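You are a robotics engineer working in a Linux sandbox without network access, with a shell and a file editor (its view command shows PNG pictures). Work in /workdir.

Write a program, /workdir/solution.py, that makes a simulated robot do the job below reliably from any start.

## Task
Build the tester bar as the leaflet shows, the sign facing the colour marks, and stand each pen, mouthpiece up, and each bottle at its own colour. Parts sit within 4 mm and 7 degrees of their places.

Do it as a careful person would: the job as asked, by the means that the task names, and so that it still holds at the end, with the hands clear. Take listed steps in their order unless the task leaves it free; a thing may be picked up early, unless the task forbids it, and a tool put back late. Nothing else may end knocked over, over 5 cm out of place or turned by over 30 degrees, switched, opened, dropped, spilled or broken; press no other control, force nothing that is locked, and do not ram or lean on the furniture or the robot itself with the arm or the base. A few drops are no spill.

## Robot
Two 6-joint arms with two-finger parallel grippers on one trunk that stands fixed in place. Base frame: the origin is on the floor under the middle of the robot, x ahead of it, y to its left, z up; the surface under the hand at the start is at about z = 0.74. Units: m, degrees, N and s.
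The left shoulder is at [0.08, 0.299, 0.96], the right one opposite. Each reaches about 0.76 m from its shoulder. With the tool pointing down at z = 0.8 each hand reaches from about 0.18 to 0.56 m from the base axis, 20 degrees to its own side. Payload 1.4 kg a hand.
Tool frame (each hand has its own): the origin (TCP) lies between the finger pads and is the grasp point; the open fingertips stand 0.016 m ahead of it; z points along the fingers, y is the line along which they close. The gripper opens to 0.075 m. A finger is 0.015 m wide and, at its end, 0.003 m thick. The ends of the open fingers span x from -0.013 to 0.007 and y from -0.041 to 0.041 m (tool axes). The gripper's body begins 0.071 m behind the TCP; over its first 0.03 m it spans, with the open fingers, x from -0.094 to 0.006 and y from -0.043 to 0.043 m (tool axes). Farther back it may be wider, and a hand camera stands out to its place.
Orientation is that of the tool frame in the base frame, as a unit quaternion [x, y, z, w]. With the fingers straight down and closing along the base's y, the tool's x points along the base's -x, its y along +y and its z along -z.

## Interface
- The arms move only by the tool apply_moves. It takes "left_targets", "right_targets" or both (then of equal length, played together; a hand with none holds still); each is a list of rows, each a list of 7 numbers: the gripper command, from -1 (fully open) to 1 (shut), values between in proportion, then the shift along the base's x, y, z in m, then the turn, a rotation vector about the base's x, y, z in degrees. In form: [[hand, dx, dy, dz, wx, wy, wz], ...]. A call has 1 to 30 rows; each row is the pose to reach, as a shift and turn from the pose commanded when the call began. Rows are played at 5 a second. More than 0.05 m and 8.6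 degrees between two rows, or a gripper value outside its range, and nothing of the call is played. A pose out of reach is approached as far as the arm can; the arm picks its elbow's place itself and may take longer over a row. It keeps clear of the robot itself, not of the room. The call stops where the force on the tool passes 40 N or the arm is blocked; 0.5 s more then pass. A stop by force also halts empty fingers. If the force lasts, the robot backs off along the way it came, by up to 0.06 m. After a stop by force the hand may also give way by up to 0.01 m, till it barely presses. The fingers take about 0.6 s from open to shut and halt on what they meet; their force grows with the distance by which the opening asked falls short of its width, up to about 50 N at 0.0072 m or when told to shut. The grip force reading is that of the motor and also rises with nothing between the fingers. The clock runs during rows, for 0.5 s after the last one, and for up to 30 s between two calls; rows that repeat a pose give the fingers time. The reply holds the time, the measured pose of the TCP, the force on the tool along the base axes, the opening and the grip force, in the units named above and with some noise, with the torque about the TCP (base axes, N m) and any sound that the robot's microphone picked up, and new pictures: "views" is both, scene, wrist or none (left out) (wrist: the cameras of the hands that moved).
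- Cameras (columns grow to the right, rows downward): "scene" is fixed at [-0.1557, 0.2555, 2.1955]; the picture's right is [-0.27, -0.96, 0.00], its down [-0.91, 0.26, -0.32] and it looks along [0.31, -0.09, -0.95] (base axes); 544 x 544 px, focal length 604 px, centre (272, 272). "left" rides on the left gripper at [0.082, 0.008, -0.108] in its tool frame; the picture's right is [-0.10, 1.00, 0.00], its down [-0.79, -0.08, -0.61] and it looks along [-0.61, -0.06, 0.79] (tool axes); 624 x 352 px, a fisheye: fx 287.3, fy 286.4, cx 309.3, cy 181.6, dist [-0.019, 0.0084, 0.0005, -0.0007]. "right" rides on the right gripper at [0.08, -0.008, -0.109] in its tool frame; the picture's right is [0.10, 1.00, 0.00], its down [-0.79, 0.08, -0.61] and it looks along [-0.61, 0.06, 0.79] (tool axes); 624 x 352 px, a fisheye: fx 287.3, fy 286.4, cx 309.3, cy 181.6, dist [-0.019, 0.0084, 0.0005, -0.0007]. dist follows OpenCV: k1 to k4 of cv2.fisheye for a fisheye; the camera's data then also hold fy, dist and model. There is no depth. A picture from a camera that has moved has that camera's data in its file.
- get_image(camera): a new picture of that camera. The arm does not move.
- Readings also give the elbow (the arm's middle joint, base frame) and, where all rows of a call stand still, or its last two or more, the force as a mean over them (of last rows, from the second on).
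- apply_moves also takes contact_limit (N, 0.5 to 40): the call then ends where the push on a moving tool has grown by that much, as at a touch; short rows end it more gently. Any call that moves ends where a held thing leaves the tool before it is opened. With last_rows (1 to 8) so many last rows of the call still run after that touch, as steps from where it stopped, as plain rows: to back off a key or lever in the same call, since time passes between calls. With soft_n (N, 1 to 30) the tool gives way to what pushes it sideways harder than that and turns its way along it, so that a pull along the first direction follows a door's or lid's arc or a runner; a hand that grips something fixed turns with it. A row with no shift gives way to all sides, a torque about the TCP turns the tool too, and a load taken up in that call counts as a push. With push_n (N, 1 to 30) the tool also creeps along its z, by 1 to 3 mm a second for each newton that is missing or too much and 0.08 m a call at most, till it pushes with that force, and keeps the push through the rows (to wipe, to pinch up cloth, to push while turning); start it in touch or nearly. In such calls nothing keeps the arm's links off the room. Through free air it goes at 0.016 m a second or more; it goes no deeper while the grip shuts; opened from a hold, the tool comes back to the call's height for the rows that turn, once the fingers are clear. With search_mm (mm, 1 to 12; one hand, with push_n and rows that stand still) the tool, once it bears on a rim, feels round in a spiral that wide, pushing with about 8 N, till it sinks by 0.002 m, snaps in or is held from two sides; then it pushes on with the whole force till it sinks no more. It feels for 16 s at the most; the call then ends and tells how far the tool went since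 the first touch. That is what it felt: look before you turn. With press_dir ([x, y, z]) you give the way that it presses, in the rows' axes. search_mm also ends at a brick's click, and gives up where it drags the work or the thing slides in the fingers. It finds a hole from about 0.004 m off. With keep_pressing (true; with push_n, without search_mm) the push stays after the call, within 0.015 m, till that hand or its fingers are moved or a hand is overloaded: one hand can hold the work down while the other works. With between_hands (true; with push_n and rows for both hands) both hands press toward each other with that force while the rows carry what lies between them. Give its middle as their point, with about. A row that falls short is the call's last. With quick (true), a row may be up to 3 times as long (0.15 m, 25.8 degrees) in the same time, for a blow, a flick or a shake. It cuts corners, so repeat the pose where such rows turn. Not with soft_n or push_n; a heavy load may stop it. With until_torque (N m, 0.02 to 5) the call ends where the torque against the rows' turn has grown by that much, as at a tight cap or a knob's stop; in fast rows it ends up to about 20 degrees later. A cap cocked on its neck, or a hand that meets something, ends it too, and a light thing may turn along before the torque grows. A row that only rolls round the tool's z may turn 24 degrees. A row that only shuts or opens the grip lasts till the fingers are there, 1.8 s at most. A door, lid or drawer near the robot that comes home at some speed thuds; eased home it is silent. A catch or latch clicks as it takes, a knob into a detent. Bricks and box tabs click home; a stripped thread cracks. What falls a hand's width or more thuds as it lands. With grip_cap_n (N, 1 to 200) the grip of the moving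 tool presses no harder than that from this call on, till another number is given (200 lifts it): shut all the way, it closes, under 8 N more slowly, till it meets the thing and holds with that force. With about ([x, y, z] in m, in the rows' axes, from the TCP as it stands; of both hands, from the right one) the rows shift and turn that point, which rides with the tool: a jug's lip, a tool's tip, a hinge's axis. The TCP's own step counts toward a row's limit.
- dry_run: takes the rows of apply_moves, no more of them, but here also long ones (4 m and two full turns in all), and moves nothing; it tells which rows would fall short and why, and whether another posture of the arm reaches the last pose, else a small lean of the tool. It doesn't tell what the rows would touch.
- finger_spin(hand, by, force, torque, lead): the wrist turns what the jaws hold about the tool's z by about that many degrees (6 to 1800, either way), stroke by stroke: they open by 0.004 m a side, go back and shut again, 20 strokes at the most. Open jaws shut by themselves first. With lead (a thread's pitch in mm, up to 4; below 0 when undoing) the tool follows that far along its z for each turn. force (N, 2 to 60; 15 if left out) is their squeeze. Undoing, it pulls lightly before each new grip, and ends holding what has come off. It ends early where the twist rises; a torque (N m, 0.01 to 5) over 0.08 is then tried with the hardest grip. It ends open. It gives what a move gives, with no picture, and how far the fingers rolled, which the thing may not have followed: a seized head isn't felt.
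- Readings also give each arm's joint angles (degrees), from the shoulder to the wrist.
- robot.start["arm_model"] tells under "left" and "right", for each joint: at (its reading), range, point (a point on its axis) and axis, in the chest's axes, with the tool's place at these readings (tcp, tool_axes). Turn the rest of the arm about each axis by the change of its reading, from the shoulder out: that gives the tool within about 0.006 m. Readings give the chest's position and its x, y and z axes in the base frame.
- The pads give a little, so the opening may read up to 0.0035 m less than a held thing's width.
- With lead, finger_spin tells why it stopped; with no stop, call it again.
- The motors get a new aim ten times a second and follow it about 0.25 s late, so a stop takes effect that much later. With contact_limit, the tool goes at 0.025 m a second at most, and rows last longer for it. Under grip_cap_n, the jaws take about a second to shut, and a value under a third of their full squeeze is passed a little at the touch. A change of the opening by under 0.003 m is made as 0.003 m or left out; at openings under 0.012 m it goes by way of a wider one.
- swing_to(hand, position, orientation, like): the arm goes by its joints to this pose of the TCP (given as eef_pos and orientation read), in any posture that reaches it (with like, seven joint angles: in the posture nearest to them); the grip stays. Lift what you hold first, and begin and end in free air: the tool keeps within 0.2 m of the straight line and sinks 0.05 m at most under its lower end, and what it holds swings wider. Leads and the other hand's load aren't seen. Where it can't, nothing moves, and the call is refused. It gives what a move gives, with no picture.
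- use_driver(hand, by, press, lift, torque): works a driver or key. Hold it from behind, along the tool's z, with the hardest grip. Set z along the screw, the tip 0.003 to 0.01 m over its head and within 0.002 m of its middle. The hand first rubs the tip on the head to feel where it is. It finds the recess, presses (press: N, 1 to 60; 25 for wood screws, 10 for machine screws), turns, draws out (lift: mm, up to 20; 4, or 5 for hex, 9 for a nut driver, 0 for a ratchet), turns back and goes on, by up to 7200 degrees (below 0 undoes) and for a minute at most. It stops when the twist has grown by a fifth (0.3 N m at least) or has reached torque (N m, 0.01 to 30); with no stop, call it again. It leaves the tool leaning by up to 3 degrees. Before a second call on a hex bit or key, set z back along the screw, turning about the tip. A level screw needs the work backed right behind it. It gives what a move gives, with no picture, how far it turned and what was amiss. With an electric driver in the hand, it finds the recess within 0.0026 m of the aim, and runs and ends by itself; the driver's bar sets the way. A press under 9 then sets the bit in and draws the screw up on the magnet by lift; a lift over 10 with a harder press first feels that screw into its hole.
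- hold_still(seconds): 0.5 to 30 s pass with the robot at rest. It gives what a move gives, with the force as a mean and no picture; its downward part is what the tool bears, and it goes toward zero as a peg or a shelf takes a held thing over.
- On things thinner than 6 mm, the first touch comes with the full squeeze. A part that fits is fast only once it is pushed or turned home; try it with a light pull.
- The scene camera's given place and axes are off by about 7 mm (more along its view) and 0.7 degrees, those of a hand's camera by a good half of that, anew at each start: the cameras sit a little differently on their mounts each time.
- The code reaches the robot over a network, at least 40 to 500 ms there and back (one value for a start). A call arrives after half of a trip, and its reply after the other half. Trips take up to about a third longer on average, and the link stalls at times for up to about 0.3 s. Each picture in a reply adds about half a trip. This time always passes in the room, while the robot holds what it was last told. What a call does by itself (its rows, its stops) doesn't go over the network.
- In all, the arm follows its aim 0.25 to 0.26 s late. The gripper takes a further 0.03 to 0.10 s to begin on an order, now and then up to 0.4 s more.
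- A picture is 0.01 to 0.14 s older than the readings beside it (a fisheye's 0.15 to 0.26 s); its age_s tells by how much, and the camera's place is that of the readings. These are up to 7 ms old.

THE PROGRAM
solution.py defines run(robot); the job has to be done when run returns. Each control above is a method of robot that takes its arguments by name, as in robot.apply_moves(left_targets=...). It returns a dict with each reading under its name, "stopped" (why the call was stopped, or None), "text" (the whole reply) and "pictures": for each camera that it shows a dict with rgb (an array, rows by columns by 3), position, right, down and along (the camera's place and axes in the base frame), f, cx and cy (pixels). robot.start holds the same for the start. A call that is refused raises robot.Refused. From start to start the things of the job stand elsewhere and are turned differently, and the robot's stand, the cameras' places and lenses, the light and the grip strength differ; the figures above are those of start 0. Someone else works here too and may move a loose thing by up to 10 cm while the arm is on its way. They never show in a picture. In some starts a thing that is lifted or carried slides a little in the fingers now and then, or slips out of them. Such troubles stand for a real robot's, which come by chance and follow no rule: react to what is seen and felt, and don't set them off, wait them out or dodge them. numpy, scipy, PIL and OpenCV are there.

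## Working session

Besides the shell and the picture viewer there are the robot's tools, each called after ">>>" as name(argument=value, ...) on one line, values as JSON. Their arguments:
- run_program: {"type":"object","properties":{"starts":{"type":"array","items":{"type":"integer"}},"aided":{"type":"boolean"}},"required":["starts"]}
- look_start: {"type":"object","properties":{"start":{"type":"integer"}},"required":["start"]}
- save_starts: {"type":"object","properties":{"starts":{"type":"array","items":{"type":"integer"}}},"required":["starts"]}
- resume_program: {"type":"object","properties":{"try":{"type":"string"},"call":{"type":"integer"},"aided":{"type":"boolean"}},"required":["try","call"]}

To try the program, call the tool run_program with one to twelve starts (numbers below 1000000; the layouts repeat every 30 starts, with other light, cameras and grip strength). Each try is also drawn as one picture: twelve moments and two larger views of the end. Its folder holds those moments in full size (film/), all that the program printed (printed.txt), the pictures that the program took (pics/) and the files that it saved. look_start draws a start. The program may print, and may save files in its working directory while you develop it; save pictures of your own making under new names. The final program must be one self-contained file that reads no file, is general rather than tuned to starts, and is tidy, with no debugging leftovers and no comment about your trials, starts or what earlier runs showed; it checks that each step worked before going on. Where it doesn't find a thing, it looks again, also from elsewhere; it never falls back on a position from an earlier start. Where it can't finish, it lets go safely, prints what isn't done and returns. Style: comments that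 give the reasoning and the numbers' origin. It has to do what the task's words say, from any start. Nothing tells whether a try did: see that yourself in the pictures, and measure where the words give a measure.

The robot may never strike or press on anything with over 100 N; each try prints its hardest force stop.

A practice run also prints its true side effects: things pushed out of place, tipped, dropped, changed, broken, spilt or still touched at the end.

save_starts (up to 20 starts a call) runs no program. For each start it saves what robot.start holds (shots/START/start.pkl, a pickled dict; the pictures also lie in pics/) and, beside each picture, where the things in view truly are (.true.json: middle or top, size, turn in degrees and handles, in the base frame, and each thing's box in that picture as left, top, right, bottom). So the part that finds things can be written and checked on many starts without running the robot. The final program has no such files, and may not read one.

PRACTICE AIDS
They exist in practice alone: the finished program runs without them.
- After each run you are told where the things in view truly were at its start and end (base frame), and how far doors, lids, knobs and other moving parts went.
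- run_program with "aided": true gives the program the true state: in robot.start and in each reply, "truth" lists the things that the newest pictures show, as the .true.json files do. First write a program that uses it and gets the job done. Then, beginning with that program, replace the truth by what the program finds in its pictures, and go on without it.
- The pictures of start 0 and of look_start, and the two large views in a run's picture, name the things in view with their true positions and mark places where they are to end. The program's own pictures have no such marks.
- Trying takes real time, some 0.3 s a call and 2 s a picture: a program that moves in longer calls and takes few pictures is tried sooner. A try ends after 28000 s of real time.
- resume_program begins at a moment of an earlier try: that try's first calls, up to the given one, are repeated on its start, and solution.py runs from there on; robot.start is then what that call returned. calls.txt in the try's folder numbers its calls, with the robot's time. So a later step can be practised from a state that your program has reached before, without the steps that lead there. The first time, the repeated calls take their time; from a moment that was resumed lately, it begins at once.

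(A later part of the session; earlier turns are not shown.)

```bash
cd /workdir && wc -l src/*.py && cat src/0*.py 2>/dev/null; cat src/10_geom.py src/20_shapes.py
```

```text
   189 src/10_geom.py
   182 src/20_shapes.py
   523 src/30_vision.py
   115 src/35_bench.py
   166 src/40_arm.py
   257 src/45_rig.py
   268 src/50_plan.py
   528 src/60_job.py
  2228 total
import collections
import contextlib
import functools
import itertools

import cv2
import numpy as np
from scipy.optimize import linear_sum_assignment
from scipy.sparse import coo_matrix
from scipy.sparse.csgraph import dijkstra
from scipy.spatial import ConvexHull
from scipy.spatial.distance import cdist
from scipy.spatial.transform import Rotation

DEBUG = print
MM = 0.001
DEG = np.pi / 180
TABLE_Z = 0.74  # given with the robot's data; refined from the pictures
SIDES = {"left": 1, "right": -1}


class Trouble(Exception):
    """A step did not work and cannot be retried from where it stands."""


# ---------------------------------------------------------------- poses (4 x 4 matrices)

def pose(rotation=np.eye(3), position=(0, 0, 0)):
    T = np.eye(4)
    T[:3, :3], T[:3, 3] = rotation, position
    return T


def shift(x=0.0, y=0.0, z=0.0):
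    return pose(position=(x, y, z))


def turn(axis, degrees):
    i, j = {"x": (1, 2), "y": (2, 0), "z": (0, 1)}[axis]
    T = np.eye(4)
    T[i, i] = T[j, j] = np.cos(degrees * DEG)
    T[j, i] = np.sin(degrees * DEG)
    T[i, j] = -T[j, i]
    return T


def flat(x, y, yaw, z=0.0):
    return shift(x, y, z) @ turn("z", yaw)


def inverse(T):
    return pose(T[:3, :3].T, -T[:3, :3].T @ T[:3, 3])


def apply(T, points):
    return np.asarray(points) @ T[:3, :3].T + T[:3, 3]


def nudge(step):
    """Pose from a shift (m) and a rotation vector (rad)."""
    return pose(cv2.Rodrigues(np.array(step[3:], float))[0], step[:3])


def rotation_vector(T):
    return Rotation.from_matrix(T[:3, :3]).as_rotvec()


def blend(A, B, part):
    """The pose that part of the way along the straight line from A to B."""
    rotation = nudge(np.r_[0, 0, 0, rotation_vector(B @ inverse(A)) * part]) @ A
    return pose(rotation[:3, :3], A[:3, 3] + (B[:3, 3] - A[:3, 3]) * part)


def apart(A, B):
    """Distance (m) and angle (degrees) between two poses."""
    cosine = (np.sum(A[:3, :3] * B[:3, :3]) - 1) / 2
    return np.linalg.norm(A[:3, 3] - B[:3, 3]), np.arccos(np.clip(cosine, -1, 1)) / DEG


def yaw_of(T):
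    return np.arctan2(T[1, 0], T[0, 0]) / DEG


def tilt_of(T):
    return np.arccos(np.clip(T[2, 2], -1, 1)) / DEG


def wrap(degrees):
    return (degrees + 180) % 360 - 180


def unit(vectors):
    return vectors / (np.linalg.norm(vectors, axis=-1, keepdims=True) + 1e-12)


DOWN = pose(np.diag([-1.0, 1.0, -1.0]))  # fingers straight down, closing along y


def hand(position, yaw=0.0, pitch=0.0, roll=0.0):
    """Tool pose whose fingers lean from straight down by pitch, toward the heading yaw."""
    return shift(*position) @ turn("z", yaw) @ turn("y", -pitch) @ turn("x", roll) @ DOWN


# ---------------------------------------------------------------- the arm's kinematics

# Link lengths and joint ranges are those of robot.start["arm_model"], turned into the posture
# with the upper arm upright, the forearm level and the tool down. The third of the seven
# joint readings belongs to no joint and is left out.
SHOULDER = np.array([0.06, 0.3, 0.96])
SHOULDER_OFFSET, UPPER_ARM, FOREARM, WRIST_LINK = 0.02, 0.264, (0.245, 0.06), 0.0741
WRIST_IN_TOOL = np.array([-0.044, 0.0, -0.1663])
# The elbow is straight at 14 degrees; near there a millimetre takes degrees, so 26 counts as its limit.
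JOINT_MIN = np.array([-148.0, -88, 26, -88, 2, -118])
JOINT_MAX = np.array([173.0, 118, 175, 88, 178, 118])
STRETCH = np.array([0, 0, 10, 0, 0, 0])  # how far it may go beyond that


def shoulder(side):
    return SHOULDER * [1, SIDES[side], 1]


def heading(side, point):
    """Direction (degrees) in which the arm's first axis sees a point."""
    away = np.asarray(point)[:2] - shoulder(side)[:2]
    return np.arctan2(away[1], away[0]) / DEG


def link_frames(side, q):
    """Frames of the six joints and of the tool."""
    s = SIDES[side]
    steps = [shift(*shoulder(side)) @ turn("z", -s * q[0]),
             shift(SHOULDER_OFFSET) @ turn("y", q[1]),
             shift(z=UPPER_ARM) @ turn("y", q[2] - 90),
             shift(FOREARM[0], 0, FOREARM[1]) @ turn("y", q[3] - 90),
             shift(z=-WRIST_LINK) @ turn("x", s * (q[4] - 90)),
             turn("z", s * q[5]),
             DOWN @ shift(*-WRIST_IN_TOOL)]
    return list(itertools.accumulate(steps, np.matmul))


def forward(side, q):
    return link_frames(side, q)[-1]


def joint_twists(side, q):
    """Per radian of each joint (columns): the velocity at the origin and the spin."""
    s, frames = SIDES[side], link_frames(side, q)
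    axes = np.array([sign * F[:3, k] for F, (sign, k) in
                     zip(frames, [(-s, 2), (1, 1), (1, 1), (1, 1), (s, 0), (s, 2)])])
    origins = np.array([F[:3, 3] for F in frames[:6]])
    return np.hstack([np.cross(origins, axes), axes]).T


def solve_joints(side, T):
    """Joint angles (elbow up) for a tool pose or an array of them; out of reach, those of the stretched arm."""
    s, R = SIDES[side], T[..., :3, :3]
    x, y, z = np.moveaxis(R @ WRIST_IN_TOOL + T[..., :3, 3] - shoulder(side), -1, 0)
    azimuth = np.arctan2(y, x)
    (xx, xy, xz), (yx, yy, yz), (_, _, zz) = np.moveaxis(R @ DOWN[:3, :3], (-2, -1), (0, 1))
    cos, sin = np.cos(azimuth), np.sin(azimuth)
    pitch = np.arctan2(cos * xz + sin * yz, zz)
    out, up = np.hypot(x, y) - SHOULDER_OFFSET + WRIST_LINK * np.sin(pitch), z + WRIST_LINK * np.cos(pitch)
    forearm = np.hypot(*FOREARM)
    bend = np.arccos(np.clip((out ** 2 + up ** 2 - UPPER_ARM ** 2 - forearm ** 2) / (2 * UPPER_ARM * forearm), -1, 1))
    lean = np.arctan2(out, up) - np.arctan2(forearm * np.sin(bend), UPPER_ARM + forearm * np.cos(bend))
    elbow = bend + np.arctan2(FOREARM[1], FOREARM[0])
    return np.stack([-s * azimuth, lean, elbow, np.pi + pitch - lean - elbow,
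                     np.pi / 2 - s * np.arcsin(np.clip(cos * yz - sin * xz, -1, 1)),
                     s * np.arctan2(cos * yx - sin * xx, cos * yy - sin * xy)], -1) / DEG


def joint_room(q):
    """Degrees to the nearest joint limit."""
    return np.minimum(q - JOINT_MIN, JOINT_MAX - q).min(-1)


def strain(q):
    """Cost of a posture: it grows near the joints' limits, and a little as the wrist turns aside."""
    room = joint_room(q)
    cost = (np.maximum(16 - room, 0) / 10) ** 2 + ((q[..., 4] - 90) / 60) ** 2 + (q[..., 5] / 200) ** 2
    return np.where(room > 2, cost, np.inf)


def tool_jacobian(side, q, point):
    """Velocity of a point on the tool and its spin, per radian of each joint."""
    twists = joint_twists(side, q)
    return np.vstack([twists[:3] + np.cross(twists[3:].T, point).T, twists[3:]])



# ---------------------------------------------------------------- the things, as convex solids

# Sizes are in mm, measured from the hand cameras' pictures. Colours are typical RGB values;
# only their ratios are used, so the light and the camera's cast do not matter.
TABLE = (170, 182, 155)
WOOD, BLOCK, HOLE, SLOT = (205, 155, 100), (165, 118, 72), (115, 80, 48), (60, 42, 26)
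DARK, WHITE, SILVER, IVORY = (52, 52, 54), (228, 224, 216), (180, 178, 168), (205, 195, 170)
COLOURS = {"brown": (112, 72, 50), "green": (50, 145, 95), "yellow": (222, 190, 75),
           "red": (170, 52, 58), "blue": (58, 88, 160)}  # in the leaflet's order
UNREAD = (115, 105, 90)  # stands for a colour that has not been read yet

BASE_HEIGHT = 21.5
PITCH = 40.0  # from hole to hole
PEN_ROW, BOTTLE_ROW = 9.8, -32.4
SLOT_X, SLOT_Y = 112.0, 21.9
PANEL_BODY, TAB_TOP, PANEL_TOP = 62.0, 74.5, 88.0
TAB_Y, FORK_Y = -12.0, 22.0
PEN_RADIUS, PEN_LENGTH = 7.0, 128.0
BOTTLE_RADIUS, BOTTLE_HEIGHT = 11.0, 62.0
SIGN_HEIGHT, NOTCH = 88.0, 8.0


class Solid:
    """A convex piece of one colour, with sample points along its edges."""

    def __init__(self, corners, colour, print_only=False, role=None, edges=True, glossy=False):
        corners = np.array(corners, float) * MM
        self.colour, self.print_only, self.role, self.glossy = colour, print_only, role, glossy
        hull = ConvexHull(corners)
        _, first, face = np.unique(hull.equations.round(5) + 0.0, axis=0, return_index=True, return_inverse=True)
        self.normals, self.offsets = hull.equations[first, :3], -hull.equations[first, 3]
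        self.corners = corners[hull.vertices]
        self.centre = (corners.min(0) + corners.max(0)) / 2
        self.radius = np.linalg.norm(corners - self.centre, axis=1).max()
        samples = []  # point, step along the edge, the two faces' normals
        for i, k in itertools.product(range(len(face) if edges else 0), range(3)):
            j = hull.neighbors[i, k]
            if i < j and face[i] != face[j]:
                a, b = corners[np.delete(hull.simplices[i], k)]
                n = int(np.ceil(np.linalg.norm(b - a) / (1.5 * MM)))
                samples += [[a + (b - a) * (m + 0.5) / n, (b - a) / n, self.normals[face[i]], self.normals[face[j]]]
                            for m in range(n)]
        self.samples = np.reshape(samples, (-1, 4, 3))

    def distance(self, points):
        """Signed distance of points from the surface (a little too short off the corners)."""
        return (points @ self.normals.T - self.offsets).max(-1)


def box(x, y, z, colour, **options):
    return Solid(list(itertools.product(x, y, z)), colour, **options)


def ring(radius, z, x=0.0, y=0.0):
    angles = np.arange(20) * 18 * DEG  # 20 corners, 0.6 % out, straddle the true circle
    return [(x + 1.006 * radius * np.cos(a), y + 1.006 * radius * np.sin(a), z) for a in angles]


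def drum(radius, z, colour, x=0.0, y=0.0, **options):
    return Solid(ring(radius, z[0], x, y) + ring(radius, z[1], x, y), colour, **options)


def span(middle, half):
    return middle - half, middle + half


def printed(z):
    """Holes and prints are drawn as patches that stand a hair proud of their face."""
    return z - 1.5, z + 0.03


def base_shape():
    """Origin in the middle of the top; the colour marks lie toward -y."""
    solids = [box(span(0, 130), span(0, 60), (-BASE_HEIGHT, 0), WOOD)]
    for k, name in enumerate(COLOURS):
        x = (k - 2) * PITCH
        solids += [drum(7.4, printed(0), HOLE, x, PEN_ROW, print_only=True),
                   drum(11.3, printed(0), HOLE, x, BOTTLE_ROW, print_only=True),
                   box(span(x, 16), (-58.5, -47.7), printed(0), COLOURS[name], print_only=True)]
    return solids + [box(span(x, 3.1), span(SLOT_Y, 30.3), printed(0), SLOT, print_only=True)
                     for x in (-SLOT_X, SLOT_X)]


def panel_shape():
    """Origin in the middle of the foot; the fork lies toward +y."""
    def tongue(middle, half, top):
        rings = [(PANEL_BODY - 2, 0), (top - 1.5, 0), (top, 0.8)]  # chamfered tip
        return Solid([(x, y, z) for z, cut in rings for x in span(0, 3 - cut) for y in span(middle, half - cut)],
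                     DARK, glossy=True)
    return [box(span(0, 3), span(0, 30), (0, PANEL_BODY), DARK, glossy=True), tongue(TAB_Y, 8, TAB_TOP),
            tongue(FORK_Y - 5.25, 2.75, PANEL_TOP), tongue(FORK_Y + 5.25, 2.75, PANEL_TOP)]


def shelf_shape():
    """Origin in the middle of the underside."""
    gap = (95, 90, 75)
    return ([box(span(0, 124), span(0, 21), (0, 6), WHITE)]
            + [drum(7.5, printed(6), gap, k * PITCH, print_only=True) for k in range(-2, 3)]
            + [box(span(x, 3.4), span(0, 8.4), printed(6), gap, print_only=True) for x in (-SLOT_X, SLOT_X)])


def sign_shape():
    """Origin in the middle of the lower edge; the print faces -y."""
    face = (200, 197, 190)
    solids = [box(span(0, 124), span(0, 2), (NOTCH, SIGN_HEIGHT), face)]
    solids += [box(x, span(0, 2), (0, NOTCH + 1), face) for x in ((-124, -115.5), (-108.5, 108.5), (115.5, 124))]
    return solids + [box(span((k - 2) * PITCH, 17), (-2.03, -0.5), (29.5, 53.5), colour, print_only=True)
                     for k, colour in enumerate(COLOURS.values())]


def pen_shape():
    """Origin in the middle of the foot."""
    bands = [(0, 3, SILVER), (3, 58.5, UNREAD), (58.5, 73.8, SILVER), (73.8, 106, UNREAD), (106, 112, SILVER)]
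    return ([drum(PEN_RADIUS - 0.3, (low, high), colour, role=0 if colour is UNREAD else None) for low, high, colour in bands]
            + [drum(4.2, (112, PEN_LENGTH - 0.7), (35, 35, 35))])


def bottle_shape(colour):
    """Origin in the middle of the foot."""
    radius = BOTTLE_RADIUS - 0.1  # round things darken toward their outline and so look a little thinner
    return [drum(radius, (0.4, 3.6), IVORY), drum(radius, (3.6, 36), colour, role=0),
            Solid(ring(radius, 36) + ring(radius, 39.8) + ring(7.9, 42.1), IVORY),
            Solid(ring(7.6, 42.1) + ring(7.3, BOTTLE_HEIGHT - 3) + ring(5, BOTTLE_HEIGHT - 0.3), colour, role=0)]


def block_shape(length, width, height):
    return [box(span(0, length / 2), span(0, width / 2), (0, height), BLOCK)]


def rest_shape():
    return [box(span(x, 6), span(0, 30), (0, 14), BLOCK) for x in (-60, 60)] + [box(span(0, 80), span(0, 8), (0, 4), BLOCK)]


def leaflet_shape():
    """An A3 board that leans back by 31 degrees. Origin on the table, under its lower edge."""
    def patch(x, up, slope, colour, depth=(-0.1, 1)):
        corners = [(a, b, c + slope * (a - x[0])) for a in x for b in depth for c in up]
        return Solid(apply(shift(z=4) @ turn("x", -31), corners), colour, print_only=depth[0] < 0, edges=False)
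    ink, pale, grey = (110, 108, 102), (180, 160, 130), (135, 127, 115)
    prints = [((-195, -26), (269, 289), 0, grey), ((-186, -112), (182, 207), -0.29, (135, 108, 72)),
              ((123, 191), (207, 228), -0.29, ink), ((-176, -120), (64, 93), -0.29, grey),
              ((-82, -12), (49, 84), -0.29, grey), ((14, 92), (47, 102), -0.29, (105, 95, 78)),
              ((106, 196), (40, 81), 0, (138, 124, 102))]  # the title and the darker drawings
    prints += [(span(x, 37), span(up, 12), -0.29, pale) for x, up in ((-49, 181), (51, 185), (151, 174), (-149, 49), (-49, 49))]
    prints += [(span(x, 6), span(up, 11), 0, ink) for x, up in  # the steps' numbers
               ((-192, 251), (-91, 251), (9, 251), (109, 251), (-192, 121), (-91, 121))]
    return [patch(span(0, 210), (0, 297), 0, (215, 212, 200), (0, 4))] + [patch(*args) for args in prints]


# The finger's sections from its tip back: tool z, the span in tool x, the thickness.
FINGER = [(16, -6, 6.5, 2.7), (-1, -19, 7.5, 3.6), (-30, -40, 8, 13.5), (-42, -58, 9, 21), (-54, -90, 10, 25),
          (-66, -92, 10, 26)]


def finger_shape(sign):
    """Origin on the gripping face; the finger's back lies toward sign * y."""
    def section(z, low, high, thick):
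        return [(x, sign * y, z) for x in (low, high) for y in (0, thick)]
    return [Solid(section(*a) + section(*b), DARK, edges=b[0] >= -30) for a, b in zip(FINGER, FINGER[1:])]


def palm_shape():
    """The gripper's body and the two motors behind it, in the tool's frame."""
    return [box((-94, 8), span(0, 46), (-100, -66), DARK, edges=False), drum(30, (-195, -100), DARK, -44, edges=False)]


def link_shapes():
    """The upper arm and the forearm, in the frames of their joints."""
    return [box(span(0, 45), span(0, 45), (-50, 310), DARK, edges=False), box((-45, 285), span(0, 40), (20, 100), WHITE, edges=False)]


def skin(solids, spacing):
    """Points on the surfaces of solids, some mm apart, for telling clearances."""
    points = []
    for solid in solids:
        for a, b, c in () if solid.print_only else solid.corners[ConvexHull(solid.corners).simplices]:
            n = int(max(np.linalg.norm([b - a, c - a, c - b], axis=1)) / (0.7 * spacing * MM)) + 1
            points += [a + (b - a) * i / n + (c - a) * j / n for i in range(n + 1) for j in range(n + 1 - i)]
    points = np.vstack([solid.corners for solid in solids] + [points])
    return points[np.unique(np.round(points / (spacing * MM)), axis=0, return_index=True)[1]]
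```

```bash
cd /workdir && cat src/30_vision.py
```

```text
# ---------------------------------------------------------------- pictures

def sample(image, pixels):
    """Bilinear look-up of any number of pixel positions."""
    points = pixels.reshape(-1, 2).astype(np.float32)
    grid = np.vstack([points, np.zeros((1024 - len(points) % 1024, 2), np.float32)]).reshape(-1, 1024, 2)
    values = cv2.remap(image, grid, None, cv2.INTER_LINEAR).reshape(-1, *image.shape[2:])
    return values[:len(points)].reshape(*pixels.shape[:-1], *image.shape[2:])


def tones(rgb):
    """Log brightness and two log colour ratios: gain and cast only add a constant to each.

    Shade changes brightness far more than hue, so the ratios count for more."""
    mix = np.array([[0.3, 0.3, 0.3], [1.4, -1.4, 0.0], [0.5, 0.5, -1.0]], np.float32)
    return np.log(np.asarray(rgb, np.float32) + 15) @ mix.T


class Picture:
    """One picture, with its lens and the node of the camera that took it."""

    def __init__(self, data, camera):
        self.camera, self.rgb = camera, np.asarray(data["rgb"])
        self.focal = np.array([data["f"], data.get("fy", data["f"])])
        self.middle, self.dist = np.array([data["cx"], data["cy"]]), data.get("dist")
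        self.smooth = cv2.GaussianBlur(self.rgb.astype(np.float32), (0, 0), 0.7)  # takes the grain off
        self.usable = np.zeros(self.rgb.shape[:2], np.float32)
        self.usable[3:-3, 3:-3] = 1
        if self.dist is not None:  # the fisheye's image circle ends some 305 px from its middle
            rows, columns = np.indices(self.usable.shape)
            self.usable[np.hypot(columns - self.middle[0], rows - self.middle[1]) > 1.03 * self.focal[0]] = 0

    def stretch(self, angle):
        return 1 + angle ** 2 * np.polyval(self.dist[::-1], angle ** 2)

    def project(self, points):
        """Pixels of points that are given in the camera's frame."""
        if self.dist is None:
            return points[..., :2] / np.maximum(points[..., 2:], MM) * self.focal + self.middle
        across = np.hypot(points[..., 0], points[..., 1]) + 1e-12
        angle = np.arctan2(across, points[..., 2])
        return points[..., :2] * (angle * self.stretch(angle) / across)[..., None] * self.focal + self.middle

    def pixels(self, points):
        return self.project(apply(inverse(self.camera.world), points))

    def rays(self, pixels):
        """Directions of the pixels' rays in the base frame."""
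        xy = (pixels - self.middle) / self.focal
        rays = unit(np.c_[xy, np.ones(len(xy))])
        if self.dist is not None:
            angle = radius = np.linalg.norm(xy, axis=1)
            for _ in range(4):
                angle = radius / self.stretch(angle)
            rays = np.c_[unit(xy) * np.sin(angle)[:, None], np.cos(angle)]
        return rays @ self.camera.world[:3, :3].T


def camera_pose(data):
    u, _, v = np.linalg.svd(np.array([data["right"], data["down"], data["along"]]).T)
    return pose(u @ v, data["position"])


# ---------------------------------------------------------------- what the program believes

def frame_twists(T):
    """Shifts along and turns about a frame's axes, as columns of velocity at the origin and spin."""
    x, y, z = T[:3, 3]
    twists = np.zeros((6, 6))
    twists[:3, :3] = twists[3:, 3:] = T[:3, :3]
    twists[:3, 3:] = np.array([[0, -z, y], [z, 0, -x], [-y, x, 0]]) @ T[:3, :3]
    return twists


class Node:
    """A frame that hangs on a parent frame, with or without a shape."""

    def __init__(self, name, parent=None, local=np.eye(4), solids=()):
        self.name, self.parent, self.local, self.solids = name, parent, local, list(solids)
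        self.slots = None  # where its six unknowns sit in the filter, if it has any
        self.colour, self.lost, self.fallen = None, False, False
        if solids:
            self.corners = np.vstack([s.corners for s in solids])
            self.centre = (self.corners.min(0) + self.corners.max(0)) / 2
            self.radius = np.linalg.norm(self.corners - self.centre, axis=1).max()
            self.samples = np.vstack([s.samples for s in solids])
            self.hull = Solid(self.corners / MM, None, edges=False)

    @property
    def world(self):
        return self.local if self.parent is None else self.parent.world @ self.local

    @property
    def middle(self):
        return apply(self.world, self.centre)

    def skin(self):
        return skin([self.hull], 9)

    def lineage(self):
        return [self] + (self.parent.lineage() if self.parent else [])

    def twists(self):
        """How each unknown moves the frame."""
        return frame_twists(self.world)

    def get(self):
        return self.local

    def put(self, saved, step):
        self.local = saved if step is None else saved @ nudge(step)

    def paint(self, name, role=0):
        self.colour = name
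        for solid in self.solids:
            if solid.role == role:
                solid.colour = COLOURS[name]


class Joints(Node):
    """The tool's frame: the joints' readings plus an unknown lasting offset and an unknown play."""

    def __init__(self, side):
        self.side, self.readings, self.errors = side, np.zeros(6), np.zeros(12)
        super().__init__(side + " tool")

    @property
    def offsets(self):
        return (self.errors[:6] + self.errors[6:]) / DEG

    @property
    def angles(self):
        return self.readings + self.offsets

    def read(self, readings):
        self.readings = readings
        self.local = forward(self.side, self.angles)

    def twists(self):
        return np.tile(joint_twists(self.side, self.angles), 2)

    def get(self):
        return self.errors

    def put(self, saved, step):
        self.errors = saved if step is None else saved + step
        self.read(self.readings)


def spread(mm, degrees):
    return np.r_[np.broadcast_to(mm, 3) * MM, np.broadcast_to(degrees, 3) * DEG]


def cast(bodies, origin, rays):
    """For each ray the distance, the body's index (or -1) and the shaded colour of its first hit."""
    depth, owner = np.full(len(rays), np.inf), np.full(len(rays), -1)
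    colour = np.tile(np.array(TABLE, float), (len(rays), 1))

    def through(directions, centre, radius):
        return directions @ centre >= np.sqrt(max(centre @ centre - radius ** 2, 0)) - 1e9 * (centre @ centre < radius ** 2)

    for index, body in enumerate(bodies):
        T = body.world
        near = np.flatnonzero(through(rays, apply(T, body.centre) - origin, body.radius))
        start, directions = apply(inverse(T), origin), rays[near] @ T[:3, :3]
        for solid in body.solids if len(near) else ():
            inside = through(directions, solid.centre - start, solid.radius)
            slope = directions[inside] @ solid.normals.T + 1e-12
            crossing = (solid.offsets - solid.normals @ start) / slope
            entries = np.where(slope < 0, crossing, -np.inf)
            entry, which = entries.max(1), near[inside]
            hit = (entry > 0) & (entry < np.where(slope > 0, crossing, np.inf).min(1)) & (entry < depth[which])
            upward = solid.normals[entries[hit].argmax(1)] @ T[2, :3]
            depth[which[hit]], owner[which[hit]] = entry[hit], index
            colour[which[hit]] = np.outer(0.8 + 0.2 * upward, solid.colour)  # the light comes from above
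            if solid.glossy:  # Schlick's rule for the share that a smooth face mirrors
                mirrored = (1 + slope[hit, entries[hit].argmax(1), None]) ** 5
                colour[which[hit]] += mirrored * (TABLE - colour[which[hit]])
    return depth, owner, colour


class Edges:
    """The points of the bodies' edges that a picture should show, and the contrast to expect there."""

    def __init__(self, picture, bodies, wanted):
        eye, parts = picture.camera.world[:3, 3], []
        for index, body in enumerate(bodies):
            if body not in wanted or not len(body.samples):
                continue
            T = body.world
            point, step, one, other = body.samples.transpose(1, 0, 2)
            toward = unit(apply(inverse(T), eye) - point)
            facing = np.sort([np.sum(one * toward, 1), np.sum(other * toward, 1)], 0)
            # Outlines and sharp creases count, but not the far edge of a face so aslant that it mirrors the room.
            keep = np.where(np.sum(one * other, 1) < 0.5, facing[1] > 0.2, (facing[0] <= 0) & (facing[1] > 0))
            pixel = picture.pixels(apply(T, point))
            along = picture.pixels(apply(T, point + step)) - pixel
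            # Thin them out evenly to one in 4 px, as nearer ones would tell the same.
            keep &= np.arange(len(point)) * 0.618034 % 1 < np.linalg.norm(along, axis=1) / 4
            keep &= sample(picture.usable, pixel) > 0.99
            parts.append(np.c_[np.full(keep.sum(), index), point[keep], apply(T, point[keep]), pixel[keep], unit(along[keep])])
        data = np.vstack([np.zeros((0, 11))] + parts)
        pixel, along = data[:, 7:9], data[:, 9:11]
        across = along[:, ::-1] * [-1, 1]
        # Rays on the edge and to both sides of it tell whether it is hidden and what borders it.
        rays = picture.rays(np.vstack([pixel + k * across for k in (0, -1.3, 1.3, -4, 4)]))
        depth, owner, colour = (a.reshape(5, len(data), *a.shape[1:]) for a in cast(bodies, eye, rays))
        distance = np.linalg.norm(data[:, 4:7] - eye, axis=1)
        contrast = colour[2] - colour[1]
        keep = (depth[0] > distance - 0.7 * MM) & (np.linalg.norm(contrast, axis=1) > 22)
        keep &= ~((owner[1:] != data[:, 0]) & (depth[1:] < distance - 12 * MM)).any(0)  # too near a nearer outline
        self.bodies, self.owner, self.points = bodies, data[keep, 0].astype(int), data[keep, 1:4]
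        self.along, self.across, self.contrast = along[keep], across[keep], unit(contrast[keep])
        self.worth = np.minimum(np.linalg.norm(contrast[keep], axis=1) / 80, 1) ** 2  # faint edges often drown in shade

    def world(self):
        poses = np.array([body.world for body in self.bodies])[self.owner]
        return np.einsum("nij,nj->ni", poses[:, :3, :3], self.points) + poses[:, :3, 3]

    def measure(self, picture, reach):
        """Where the picture shows each point's edge, up to reach px across it, and whether it does."""
        pixel = picture.pixels(self.world())
        steps = np.arange(-reach - 1, reach + 1.01, 0.5)
        line = pixel[:, None] + steps[:, None] * self.across[:, None]
        profile = sum(sample(picture.smooth, line + k * self.along[:, None]) for k in (-1, 0, 1)) / 3
        slope = profile[:, 2:] - profile[:, :-2]
        strength = np.linalg.norm(slope, axis=2)
        fitting = np.einsum("nsc,nc->ns", slope, self.contrast) > 0.1 * strength
        # Grain makes slopes of up to about 3 levels a pixel; beyond 20, more is no surer.
        middle = strength[:, 1:-1]
        peaks = (middle >= strength[:, 2:]) & (middle > strength[:, :-2]) & (middle > 3.5) & fitting[:, 1:-1]
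        merit = peaks * np.minimum(middle, 20) * np.exp(-(steps[2:-2] / reach) ** 2)
        best, rows = merit.argmax(1), np.arange(len(pixel))
        before, at, after = (strength[rows, best + k] for k in range(3))
        offset = steps[best + 2] + 0.25 * (before - after) / np.minimum(before - 2 * at + after, -1e-6)
        return pixel + offset[:, None] * self.across, merit.max(1) > 0


class Template:
    """How some bodies and a rim round them should look in a picture: points with their tones."""

    def __init__(self, picture, family, others=(), rays=350):
        eye = picture.camera.world[:3, 3]
        corners = np.vstack([apply(body.world, body.corners) for body in family])
        pixels = picture.pixels(corners)
        low, high = np.clip([pixels.min(0), pixels.max(0)], -60, np.add(picture.usable.shape[::-1], 60))
        area = min(ConvexHull(pixels, qhull_options="QJ").volume, np.prod(high - low))
        self.step = step = max(0.8, np.sqrt(area / rays))
        grid = np.stack(np.meshgrid(*[np.arange(a - 4 * step, b + 4 * step, step) for a, b in zip(low, high)]), -1)
        directions = picture.rays(grid.reshape(-1, 2))
        depth, owner, colour = cast([*family, *others], eye, directions)
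        own = (owner >= 0) & (owner < len(family))
        keep = cv2.dilate(own.reshape(grid.shape[:2]).astype(np.uint8), np.ones((7, 7))).ravel() > 0
        depth = np.where(own, depth, np.median(depth[own]) if own.any() else 1)
        self.picture, self.points = picture, (eye + directions * depth[:, None])[keep]
        self.tones = cv2.GaussianBlur(tones(colour).reshape(*grid.shape[:2], 3), (0, 0), 0.6).reshape(-1, 3)[keep]

    def scores(self, image, usable, shifts, spins=None):
        """For each small move of the bodies, the share of their contrast that the picture bears out."""
        if not len(self.points):
            return np.zeros(len(shifts))
        view = inverse(self.picture.camera.world)
        points = apply(view, self.points).astype(np.float32)
        if spins is not None:
            middle = points.mean(0)
            turns = Rotation.from_rotvec(spins @ view[:3, :3].T).as_matrix().astype(np.float32)
            points = (points - middle) @ turns.transpose(0, 2, 1) + middle
        where = self.picture.project(points + (shifts @ view[:3, :3].T).astype(np.float32)[:, None])
        seen, weight = sample(image, where), sample(usable, where)
        total = weight.sum(1) + 1e-6
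        weighted = seen * weight[..., None]
        seen_mean, own_mean = weighted.sum(1) / total[:, None], weight @ self.tones / total[:, None]
        both = weighted.reshape(len(seen), -1) @ self.tones.ravel() / total - np.sum(seen_mean * own_mean, 1)
        seen_power = np.einsum("mnc,mnc->m", weighted, seen) / total - np.sum(seen_mean ** 2, 1)
        own_power = weight @ np.sum(self.tones ** 2, 1) / total - np.sum(own_mean ** 2, 1)
        in_view = np.minimum(1, weight.mean(1) / 0.5)  # half of the thing is enough to know it by
        return 2 * both / (seen_power + own_power + 1e-3) * in_view


def uncovered(picture, bodies):
    """Mask of the usable pixels that none of these bodies covers."""
    height, width = picture.usable.shape
    pixels = np.stack(np.meshgrid(np.arange(1.5, width, 4), np.arange(1.5, height, 4)), -1)
    _, owner, _ = cast(bodies, picture.camera.world[:3, 3], picture.rays(pixels.reshape(-1, 2)))
    free = (owner < 0).astype(np.float32).reshape(pixels.shape[:2])
    return picture.usable * cv2.resize(free, (width, height), interpolation=cv2.INTER_NEAREST)


def tint(picture, bodies, body, role):
    """How many pixels show a body's coloured patches, and their median tones."""
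    patches = [solid for solid in body.solids if solid.role == role]
    corners = picture.pixels(apply(body.world, np.vstack([solid.corners for solid in patches])))
    pixels = np.stack(np.meshgrid(*np.linspace(corners.min(0), corners.max(0), 24).T), -1).reshape(-1, 2)
    colour = patches[0].colour
    for solid in patches:
        solid.colour = (0, 0, 0)  # black marks the patch's pixels in the rendering
    shown = ~cast(bodies, picture.camera.world[:3, 3], picture.rays(pixels))[2].any(1)
    for solid in patches:
        solid.colour = colour
    shown &= sample(picture.usable, pixels) > 0.99
    area = shown.mean() * np.ptp(corners, axis=0).prod()
    return area, np.median(tones(sample(picture.smooth, pixels[shown])), 0) if shown.any() else None


def name_colours(tints):
    """The colours' names for five tints; as each occurs once, their common cast can be taken off."""
    known = tones(list(COLOURS.values()))
    cost = np.linalg.norm((tints - np.mean(tints, 0))[:, None] - (known - known.mean(0)), axis=2)
    return [list(COLOURS)[k] for k in linear_sum_assignment(cost ** 2)[1]]


SHOWN = 0.55  # a thing in its place shows 0.7 or more of its edges; by chance some 0.3 are met


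class Belief:
    """All frames with one joint covariance: an iterated Kalman filter fed by edges in pictures.

    The same picture thus places the things and calibrates the arm and the camera's mount."""

    def __init__(self):
        self.nodes, self.covariance = [], np.zeros((0, 0))
        self.random = np.random.default_rng(0)

    def add(self, node, sigma=None):
        self.nodes.append(node)
        if sigma is not None:
            node.slots = len(self.covariance) + np.arange(len(sigma))
            self.covariance = np.pad(self.covariance, (0, len(sigma)))
            self.forget(node.slots, sigma)
        return node

    def forget(self, slots, sigma):
        self.covariance[slots, :] = self.covariance[:, slots] = 0
        self.covariance[slots, slots] = np.square(sigma)

    def loosen(self, node, sigma, frame=None):
        """Allow for an unseen move of a node, along its own axes or those of another frame."""
        moves = np.linalg.solve(node.twists(), frame_twists(node.world if frame is None else frame)) * sigma
        self.covariance[np.ix_(node.slots, node.slots)] += moves @ moves.T

    def hang(self, node, parent, world, sigma):
        """Put a node at a new place, on a new parent."""
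        node.parent, node.local = parent, inverse(parent.world) @ world
        self.forget(node.slots, sigma)

    def fade(self, slots, keep, sigma):
        """Let some unknowns become independent of their past, in part."""
        self.covariance[slots, :] *= keep[:, None]
        self.covariance[:, slots] *= keep
        self.covariance[slots, slots] += (1 - keep ** 2) * sigma ** 2

    def twists(self, node, other):
        """How the unknowns move one node as seen from another."""
        H = np.zeros((6, len(self.covariance)))
        for sign, frames in ((1, node.lineage()), (-1, other.lineage())):
            for frame in frames:
                if frame.slots is not None:
                    H[:, frame.slots] += sign * frame.twists()
        return H

    def bodies(self):
        """The things whose places are known, and the hands."""
        return [node for node in self.nodes if node.solids and not any(n.lost for n in node.lineage())]

    def family(self, root):
        """A thing and all that hangs on it."""
        return [root] + [node for node in self.nodes if node.solids and root in node.lineage()[1:] and not node.lost]

    def save(self):
        return {node: node.get() for node in self.nodes if node.slots is not None}

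    def restore(self, saved, step=None):
        for node, value in saved.items():
            node.put(value, None if step is None else step[node.slots])

    def snapshot(self):
        return self.save(), self.covariance.copy()

    def recall(self, snapshot):
        self.restore(snapshot[0])
        self.covariance = snapshot[1].copy()

    def jacobian(self, picture, edges):
        """The edge points' pixels, and how the unknowns move them across their edges."""
        points = edges.world()
        pixel = picture.pixels(points)
        gradient = np.stack([np.sum((picture.pixels(points + 1e-5 * e) - pixel) * edges.across, 1) / 1e-5
                             for e in np.eye(3)], 1)
        wrench = np.c_[gradient, np.cross(points, gradient)]
        J = np.zeros((len(points), len(self.covariance)))
        for index in np.unique(edges.owner):
            own = edges.owner == index
            J[own] = wrench[own] @ self.twists(edges.bodies[index], picture.camera)
        return pixel, J

    def fit(self, picture, wanted, step=None):
        """Try fitting bodies to a picture's edges, beginning with a step of the unknowns.

        Returns the share of edges that the picture shows (of each body, and of all under None),
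        and the step and covariance that accept would take."""
        bodies, saved = self.bodies(), self.save()
        step, covariance = np.zeros(len(self.covariance)) if step is None else step, self.covariance
        self.restore(saved, step)
        shares, sums = dict.fromkeys([None, *wanted], 0.0), {}
        for reaches in ((5, 3), (2,), (1.5,)):
            edges = Edges(picture, bodies, wanted)
            if len(edges.owner) < 12:
                break
            for reach in reaches:
                targets, found = edges.measure(picture, reach)
                for _ in range(2):
                    # Neighbouring points share their errors, so each counts as if it were 1 px unsure,
                    # and misses of more than a third of the reach count for little.
                    pixel, J = self.jacobian(picture, edges)
                    miss = np.sum((targets - pixel) * edges.across, 1)
                    weight = found * edges.worth / (1 + (3 * miss / reach) ** 2)
                    information = J.T @ (J * weight[:, None])
                    covariance = np.linalg.solve(np.eye(len(step)) + self.covariance @ information, self.covariance)
                    step = covariance @ (J.T @ (weight * (miss + J @ step)))
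                    self.restore(saved, step)
            close = found & (np.abs(np.sum((targets - picture.pixels(edges.world())) * edges.across, 1)) < 1)
            for body in wanted:
                own = edges.owner == bodies.index(body)
                sums[body] = close[own] @ edges.worth[own], edges.worth[own].sum()
                shares[body] = np.divide(*sums[body]) if own.sum() >= 12 else np.nan
            shares[None] = np.divide(*np.sum(list(sums.values()), 0))
            wanted = [body for body in wanted if shares[body] >= SHOWN - 0.15]  # misfits are not to pull any more
            if not wanted:
                break
        self.restore(saved)
        return shares, step, (covariance + covariance.T) / 2

    def accept(self, step, covariance):
        self.restore(self.save(), step)
        self.covariance = covariance

    def align(self, picture, root, hands):
        """The step of the unknowns, within their uncertainty, that best lines a thing up with a picture.

        Edges are only found within 5 px; this cross-entropy search over tones closes larger gaps."""
        family = self.family(root)
        others = [body for body in self.bodies() if body not in family + hands]
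        template = Template(picture, family, others, 600)
        if not len(template.points):
            return None
        usable = uncovered(picture, [body for body in hands if body not in family])
        middle = template.points.mean(0)
        H = frame_twists(shift(*-middle)) @ self.twists(root, picture.camera)
        variance, axes = np.linalg.eigh(H @ self.covariance @ H.T)
        sigma = np.sqrt(np.maximum(variance, 1e-12))
        mean, scatter, image = np.zeros(6), 2 * np.eye(6), tones(picture.smooth)
        per_metre = picture.focal[0] / np.linalg.norm(middle - picture.camera.world[:3, 3])
        for count in (800, 300, 200, 200, 150, 150, 150):
            draws = self.random.multivariate_normal(mean, scatter, count)
            moves = (draws * sigma) @ axes.T
            blur = np.clip(0.2 * per_metre * moves[:, :3].std(0).max(), 0.5 * template.step, 2 * template.step)
            scores = template.scores(cv2.GaussianBlur(image, (0, 0), blur), usable, moves[:, :3], moves[:, 3:])
            best = draws[np.argsort(0.002 * np.sum(draws ** 2, 1) - scores)[:20]]
            mean, scatter = best[:10].mean(0), 0.9 * np.cov(best.T) + 0.15 * scatter
        return self.covariance @ H.T @ axes @ (mean / sigma)

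    def vote(self, picture, root, move, hands):
        """How clearly (-1 to 1) a picture speaks for a thing's being moved, by the pixels that the move would change."""
        kept, family, bodies = root.local, self.family(root), self.bodies()
        corners = np.vstack([apply(body.world, body.corners) for body in family])
        pixels = picture.pixels(np.vstack([corners, apply(root.world @ move @ inverse(root.world), corners)]))
        bounds = np.clip([pixels.min(0), pixels.max(0)], 0, picture.usable.shape[::-1])
        pixels = np.stack(np.meshgrid(*np.linspace(*bounds, 60).T), -1).reshape(-1, 2)
        usable, own, expected = sample(picture.usable, pixels) > 0.99, True, []
        for root.local in (kept @ move, kept):
            _, owner, colour = cast(bodies, picture.camera.world[:3, 3], picture.rays(pixels))
            usable &= ~np.isin(owner, [bodies.index(body) for body in hands])
            own &= np.isin(owner, [bodies.index(body) for body in family])
            expected.append(tones(colour))
        telling = np.linalg.norm(expected[0] - expected[1], axis=1) > 0.25  # more than shade does
        misses = tones(sample(picture.smooth, pixels)) - np.array(expected)
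        if not (usable & own & ~telling).any():
            return 0.0
        misses -= np.median(misses[0, usable & own & ~telling], 0)  # the camera's gain and cast
        moved, unmoved = np.linalg.norm(misses[:, usable & telling], axis=2)
        return np.sign(unmoved - moved).sum() / (len(moved) + 40)  # a few pixels make no clear vote

    def search(self, picture, root, middle, reach, yaws, count=1):
        """The places within reach of middle where the picture looks most like a thing on the table, turned by one of yaws.

        Returns (score, pose) pairs, best first."""
        kept, family = root.local, self.family(root)
        start = shift(*-root.middle[:2]) @ root.world
        size = np.ptp(np.vstack([apply(inverse(root.world) @ body.world, body.corners) for body in family]), axis=0)
        distance = np.linalg.norm(np.r_[middle, TABLE_Z] - picture.camera.world[:3, 3])
        pixel = distance / picture.focal[0]
        grid = np.clip(np.sort(size)[1] / 7, 1.3 * pixel, 12 * MM)
        rays = 330 if root.name == "leaflet" else 120  # its print has the more detail
        others = [body for body in self.bodies() if body not in family]
        usable = uncovered(picture, others)
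        # A template holds as long as the line of sight changes by no more than some 7 degrees.
        counts = np.ceil(np.array(reach) / (0.12 * distance)).astype(int)
        half = reach / counts
        tiles = itertools.product(*[m + h * np.arange(1 - n, n, 2) for m, h, n in zip(middle, half, counts)])

        def scan(image, centre, yaw, half, grid, rays):
            world = flat(*centre, yaw) @ start
            root.local = inverse(root.parent.world) @ world
            moves = np.array([(x, y, 0) for x in np.arange(-half[0], half[0] + grid / 2, grid)
                              for y in np.arange(-half[1], half[1] + grid / 2, grid)])
            scores = Template(picture, family, rays=rays).scores(image, usable, moves)
            feet = np.r_[centre, TABLE_Z + 6 * MM] + moves
            for body in others:  # two things cannot stand on one spot
                if body.parent is root.parent:
                    scores[body.hull.distance(apply(inverse(body.world), feet)) < 6 * MM] = 0
            return scores.max(), shift(*moves[scores.argmax()]) @ world, yaw

        fine = tones(picture.smooth)
        coarse = cv2.GaussianBlur(fine, (0, 0), 0.4 * grid / pixel)
        found = [scan(coarse, np.array(tile), yaw, half, grid, rays) for tile in tiles for yaw in yaws]
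        turns = np.linspace(-0.5, 0.5, 5) * (yaws[1] - yaws[0]) if len(yaws) > 1 else [0]
        results = [max((scan(fine, apply(world, root.centre)[:2], yaw + k, (grid, grid), grid / 4, 3.3 * rays) for k in turns),
                       key=lambda result: result[0])[:2]
                   for _, world, yaw in sorted(found, key=lambda result: -result[0])[:count + 4]]
        root.local = kept
        return sorted(results, key=lambda result: -result[0])[:count]
```

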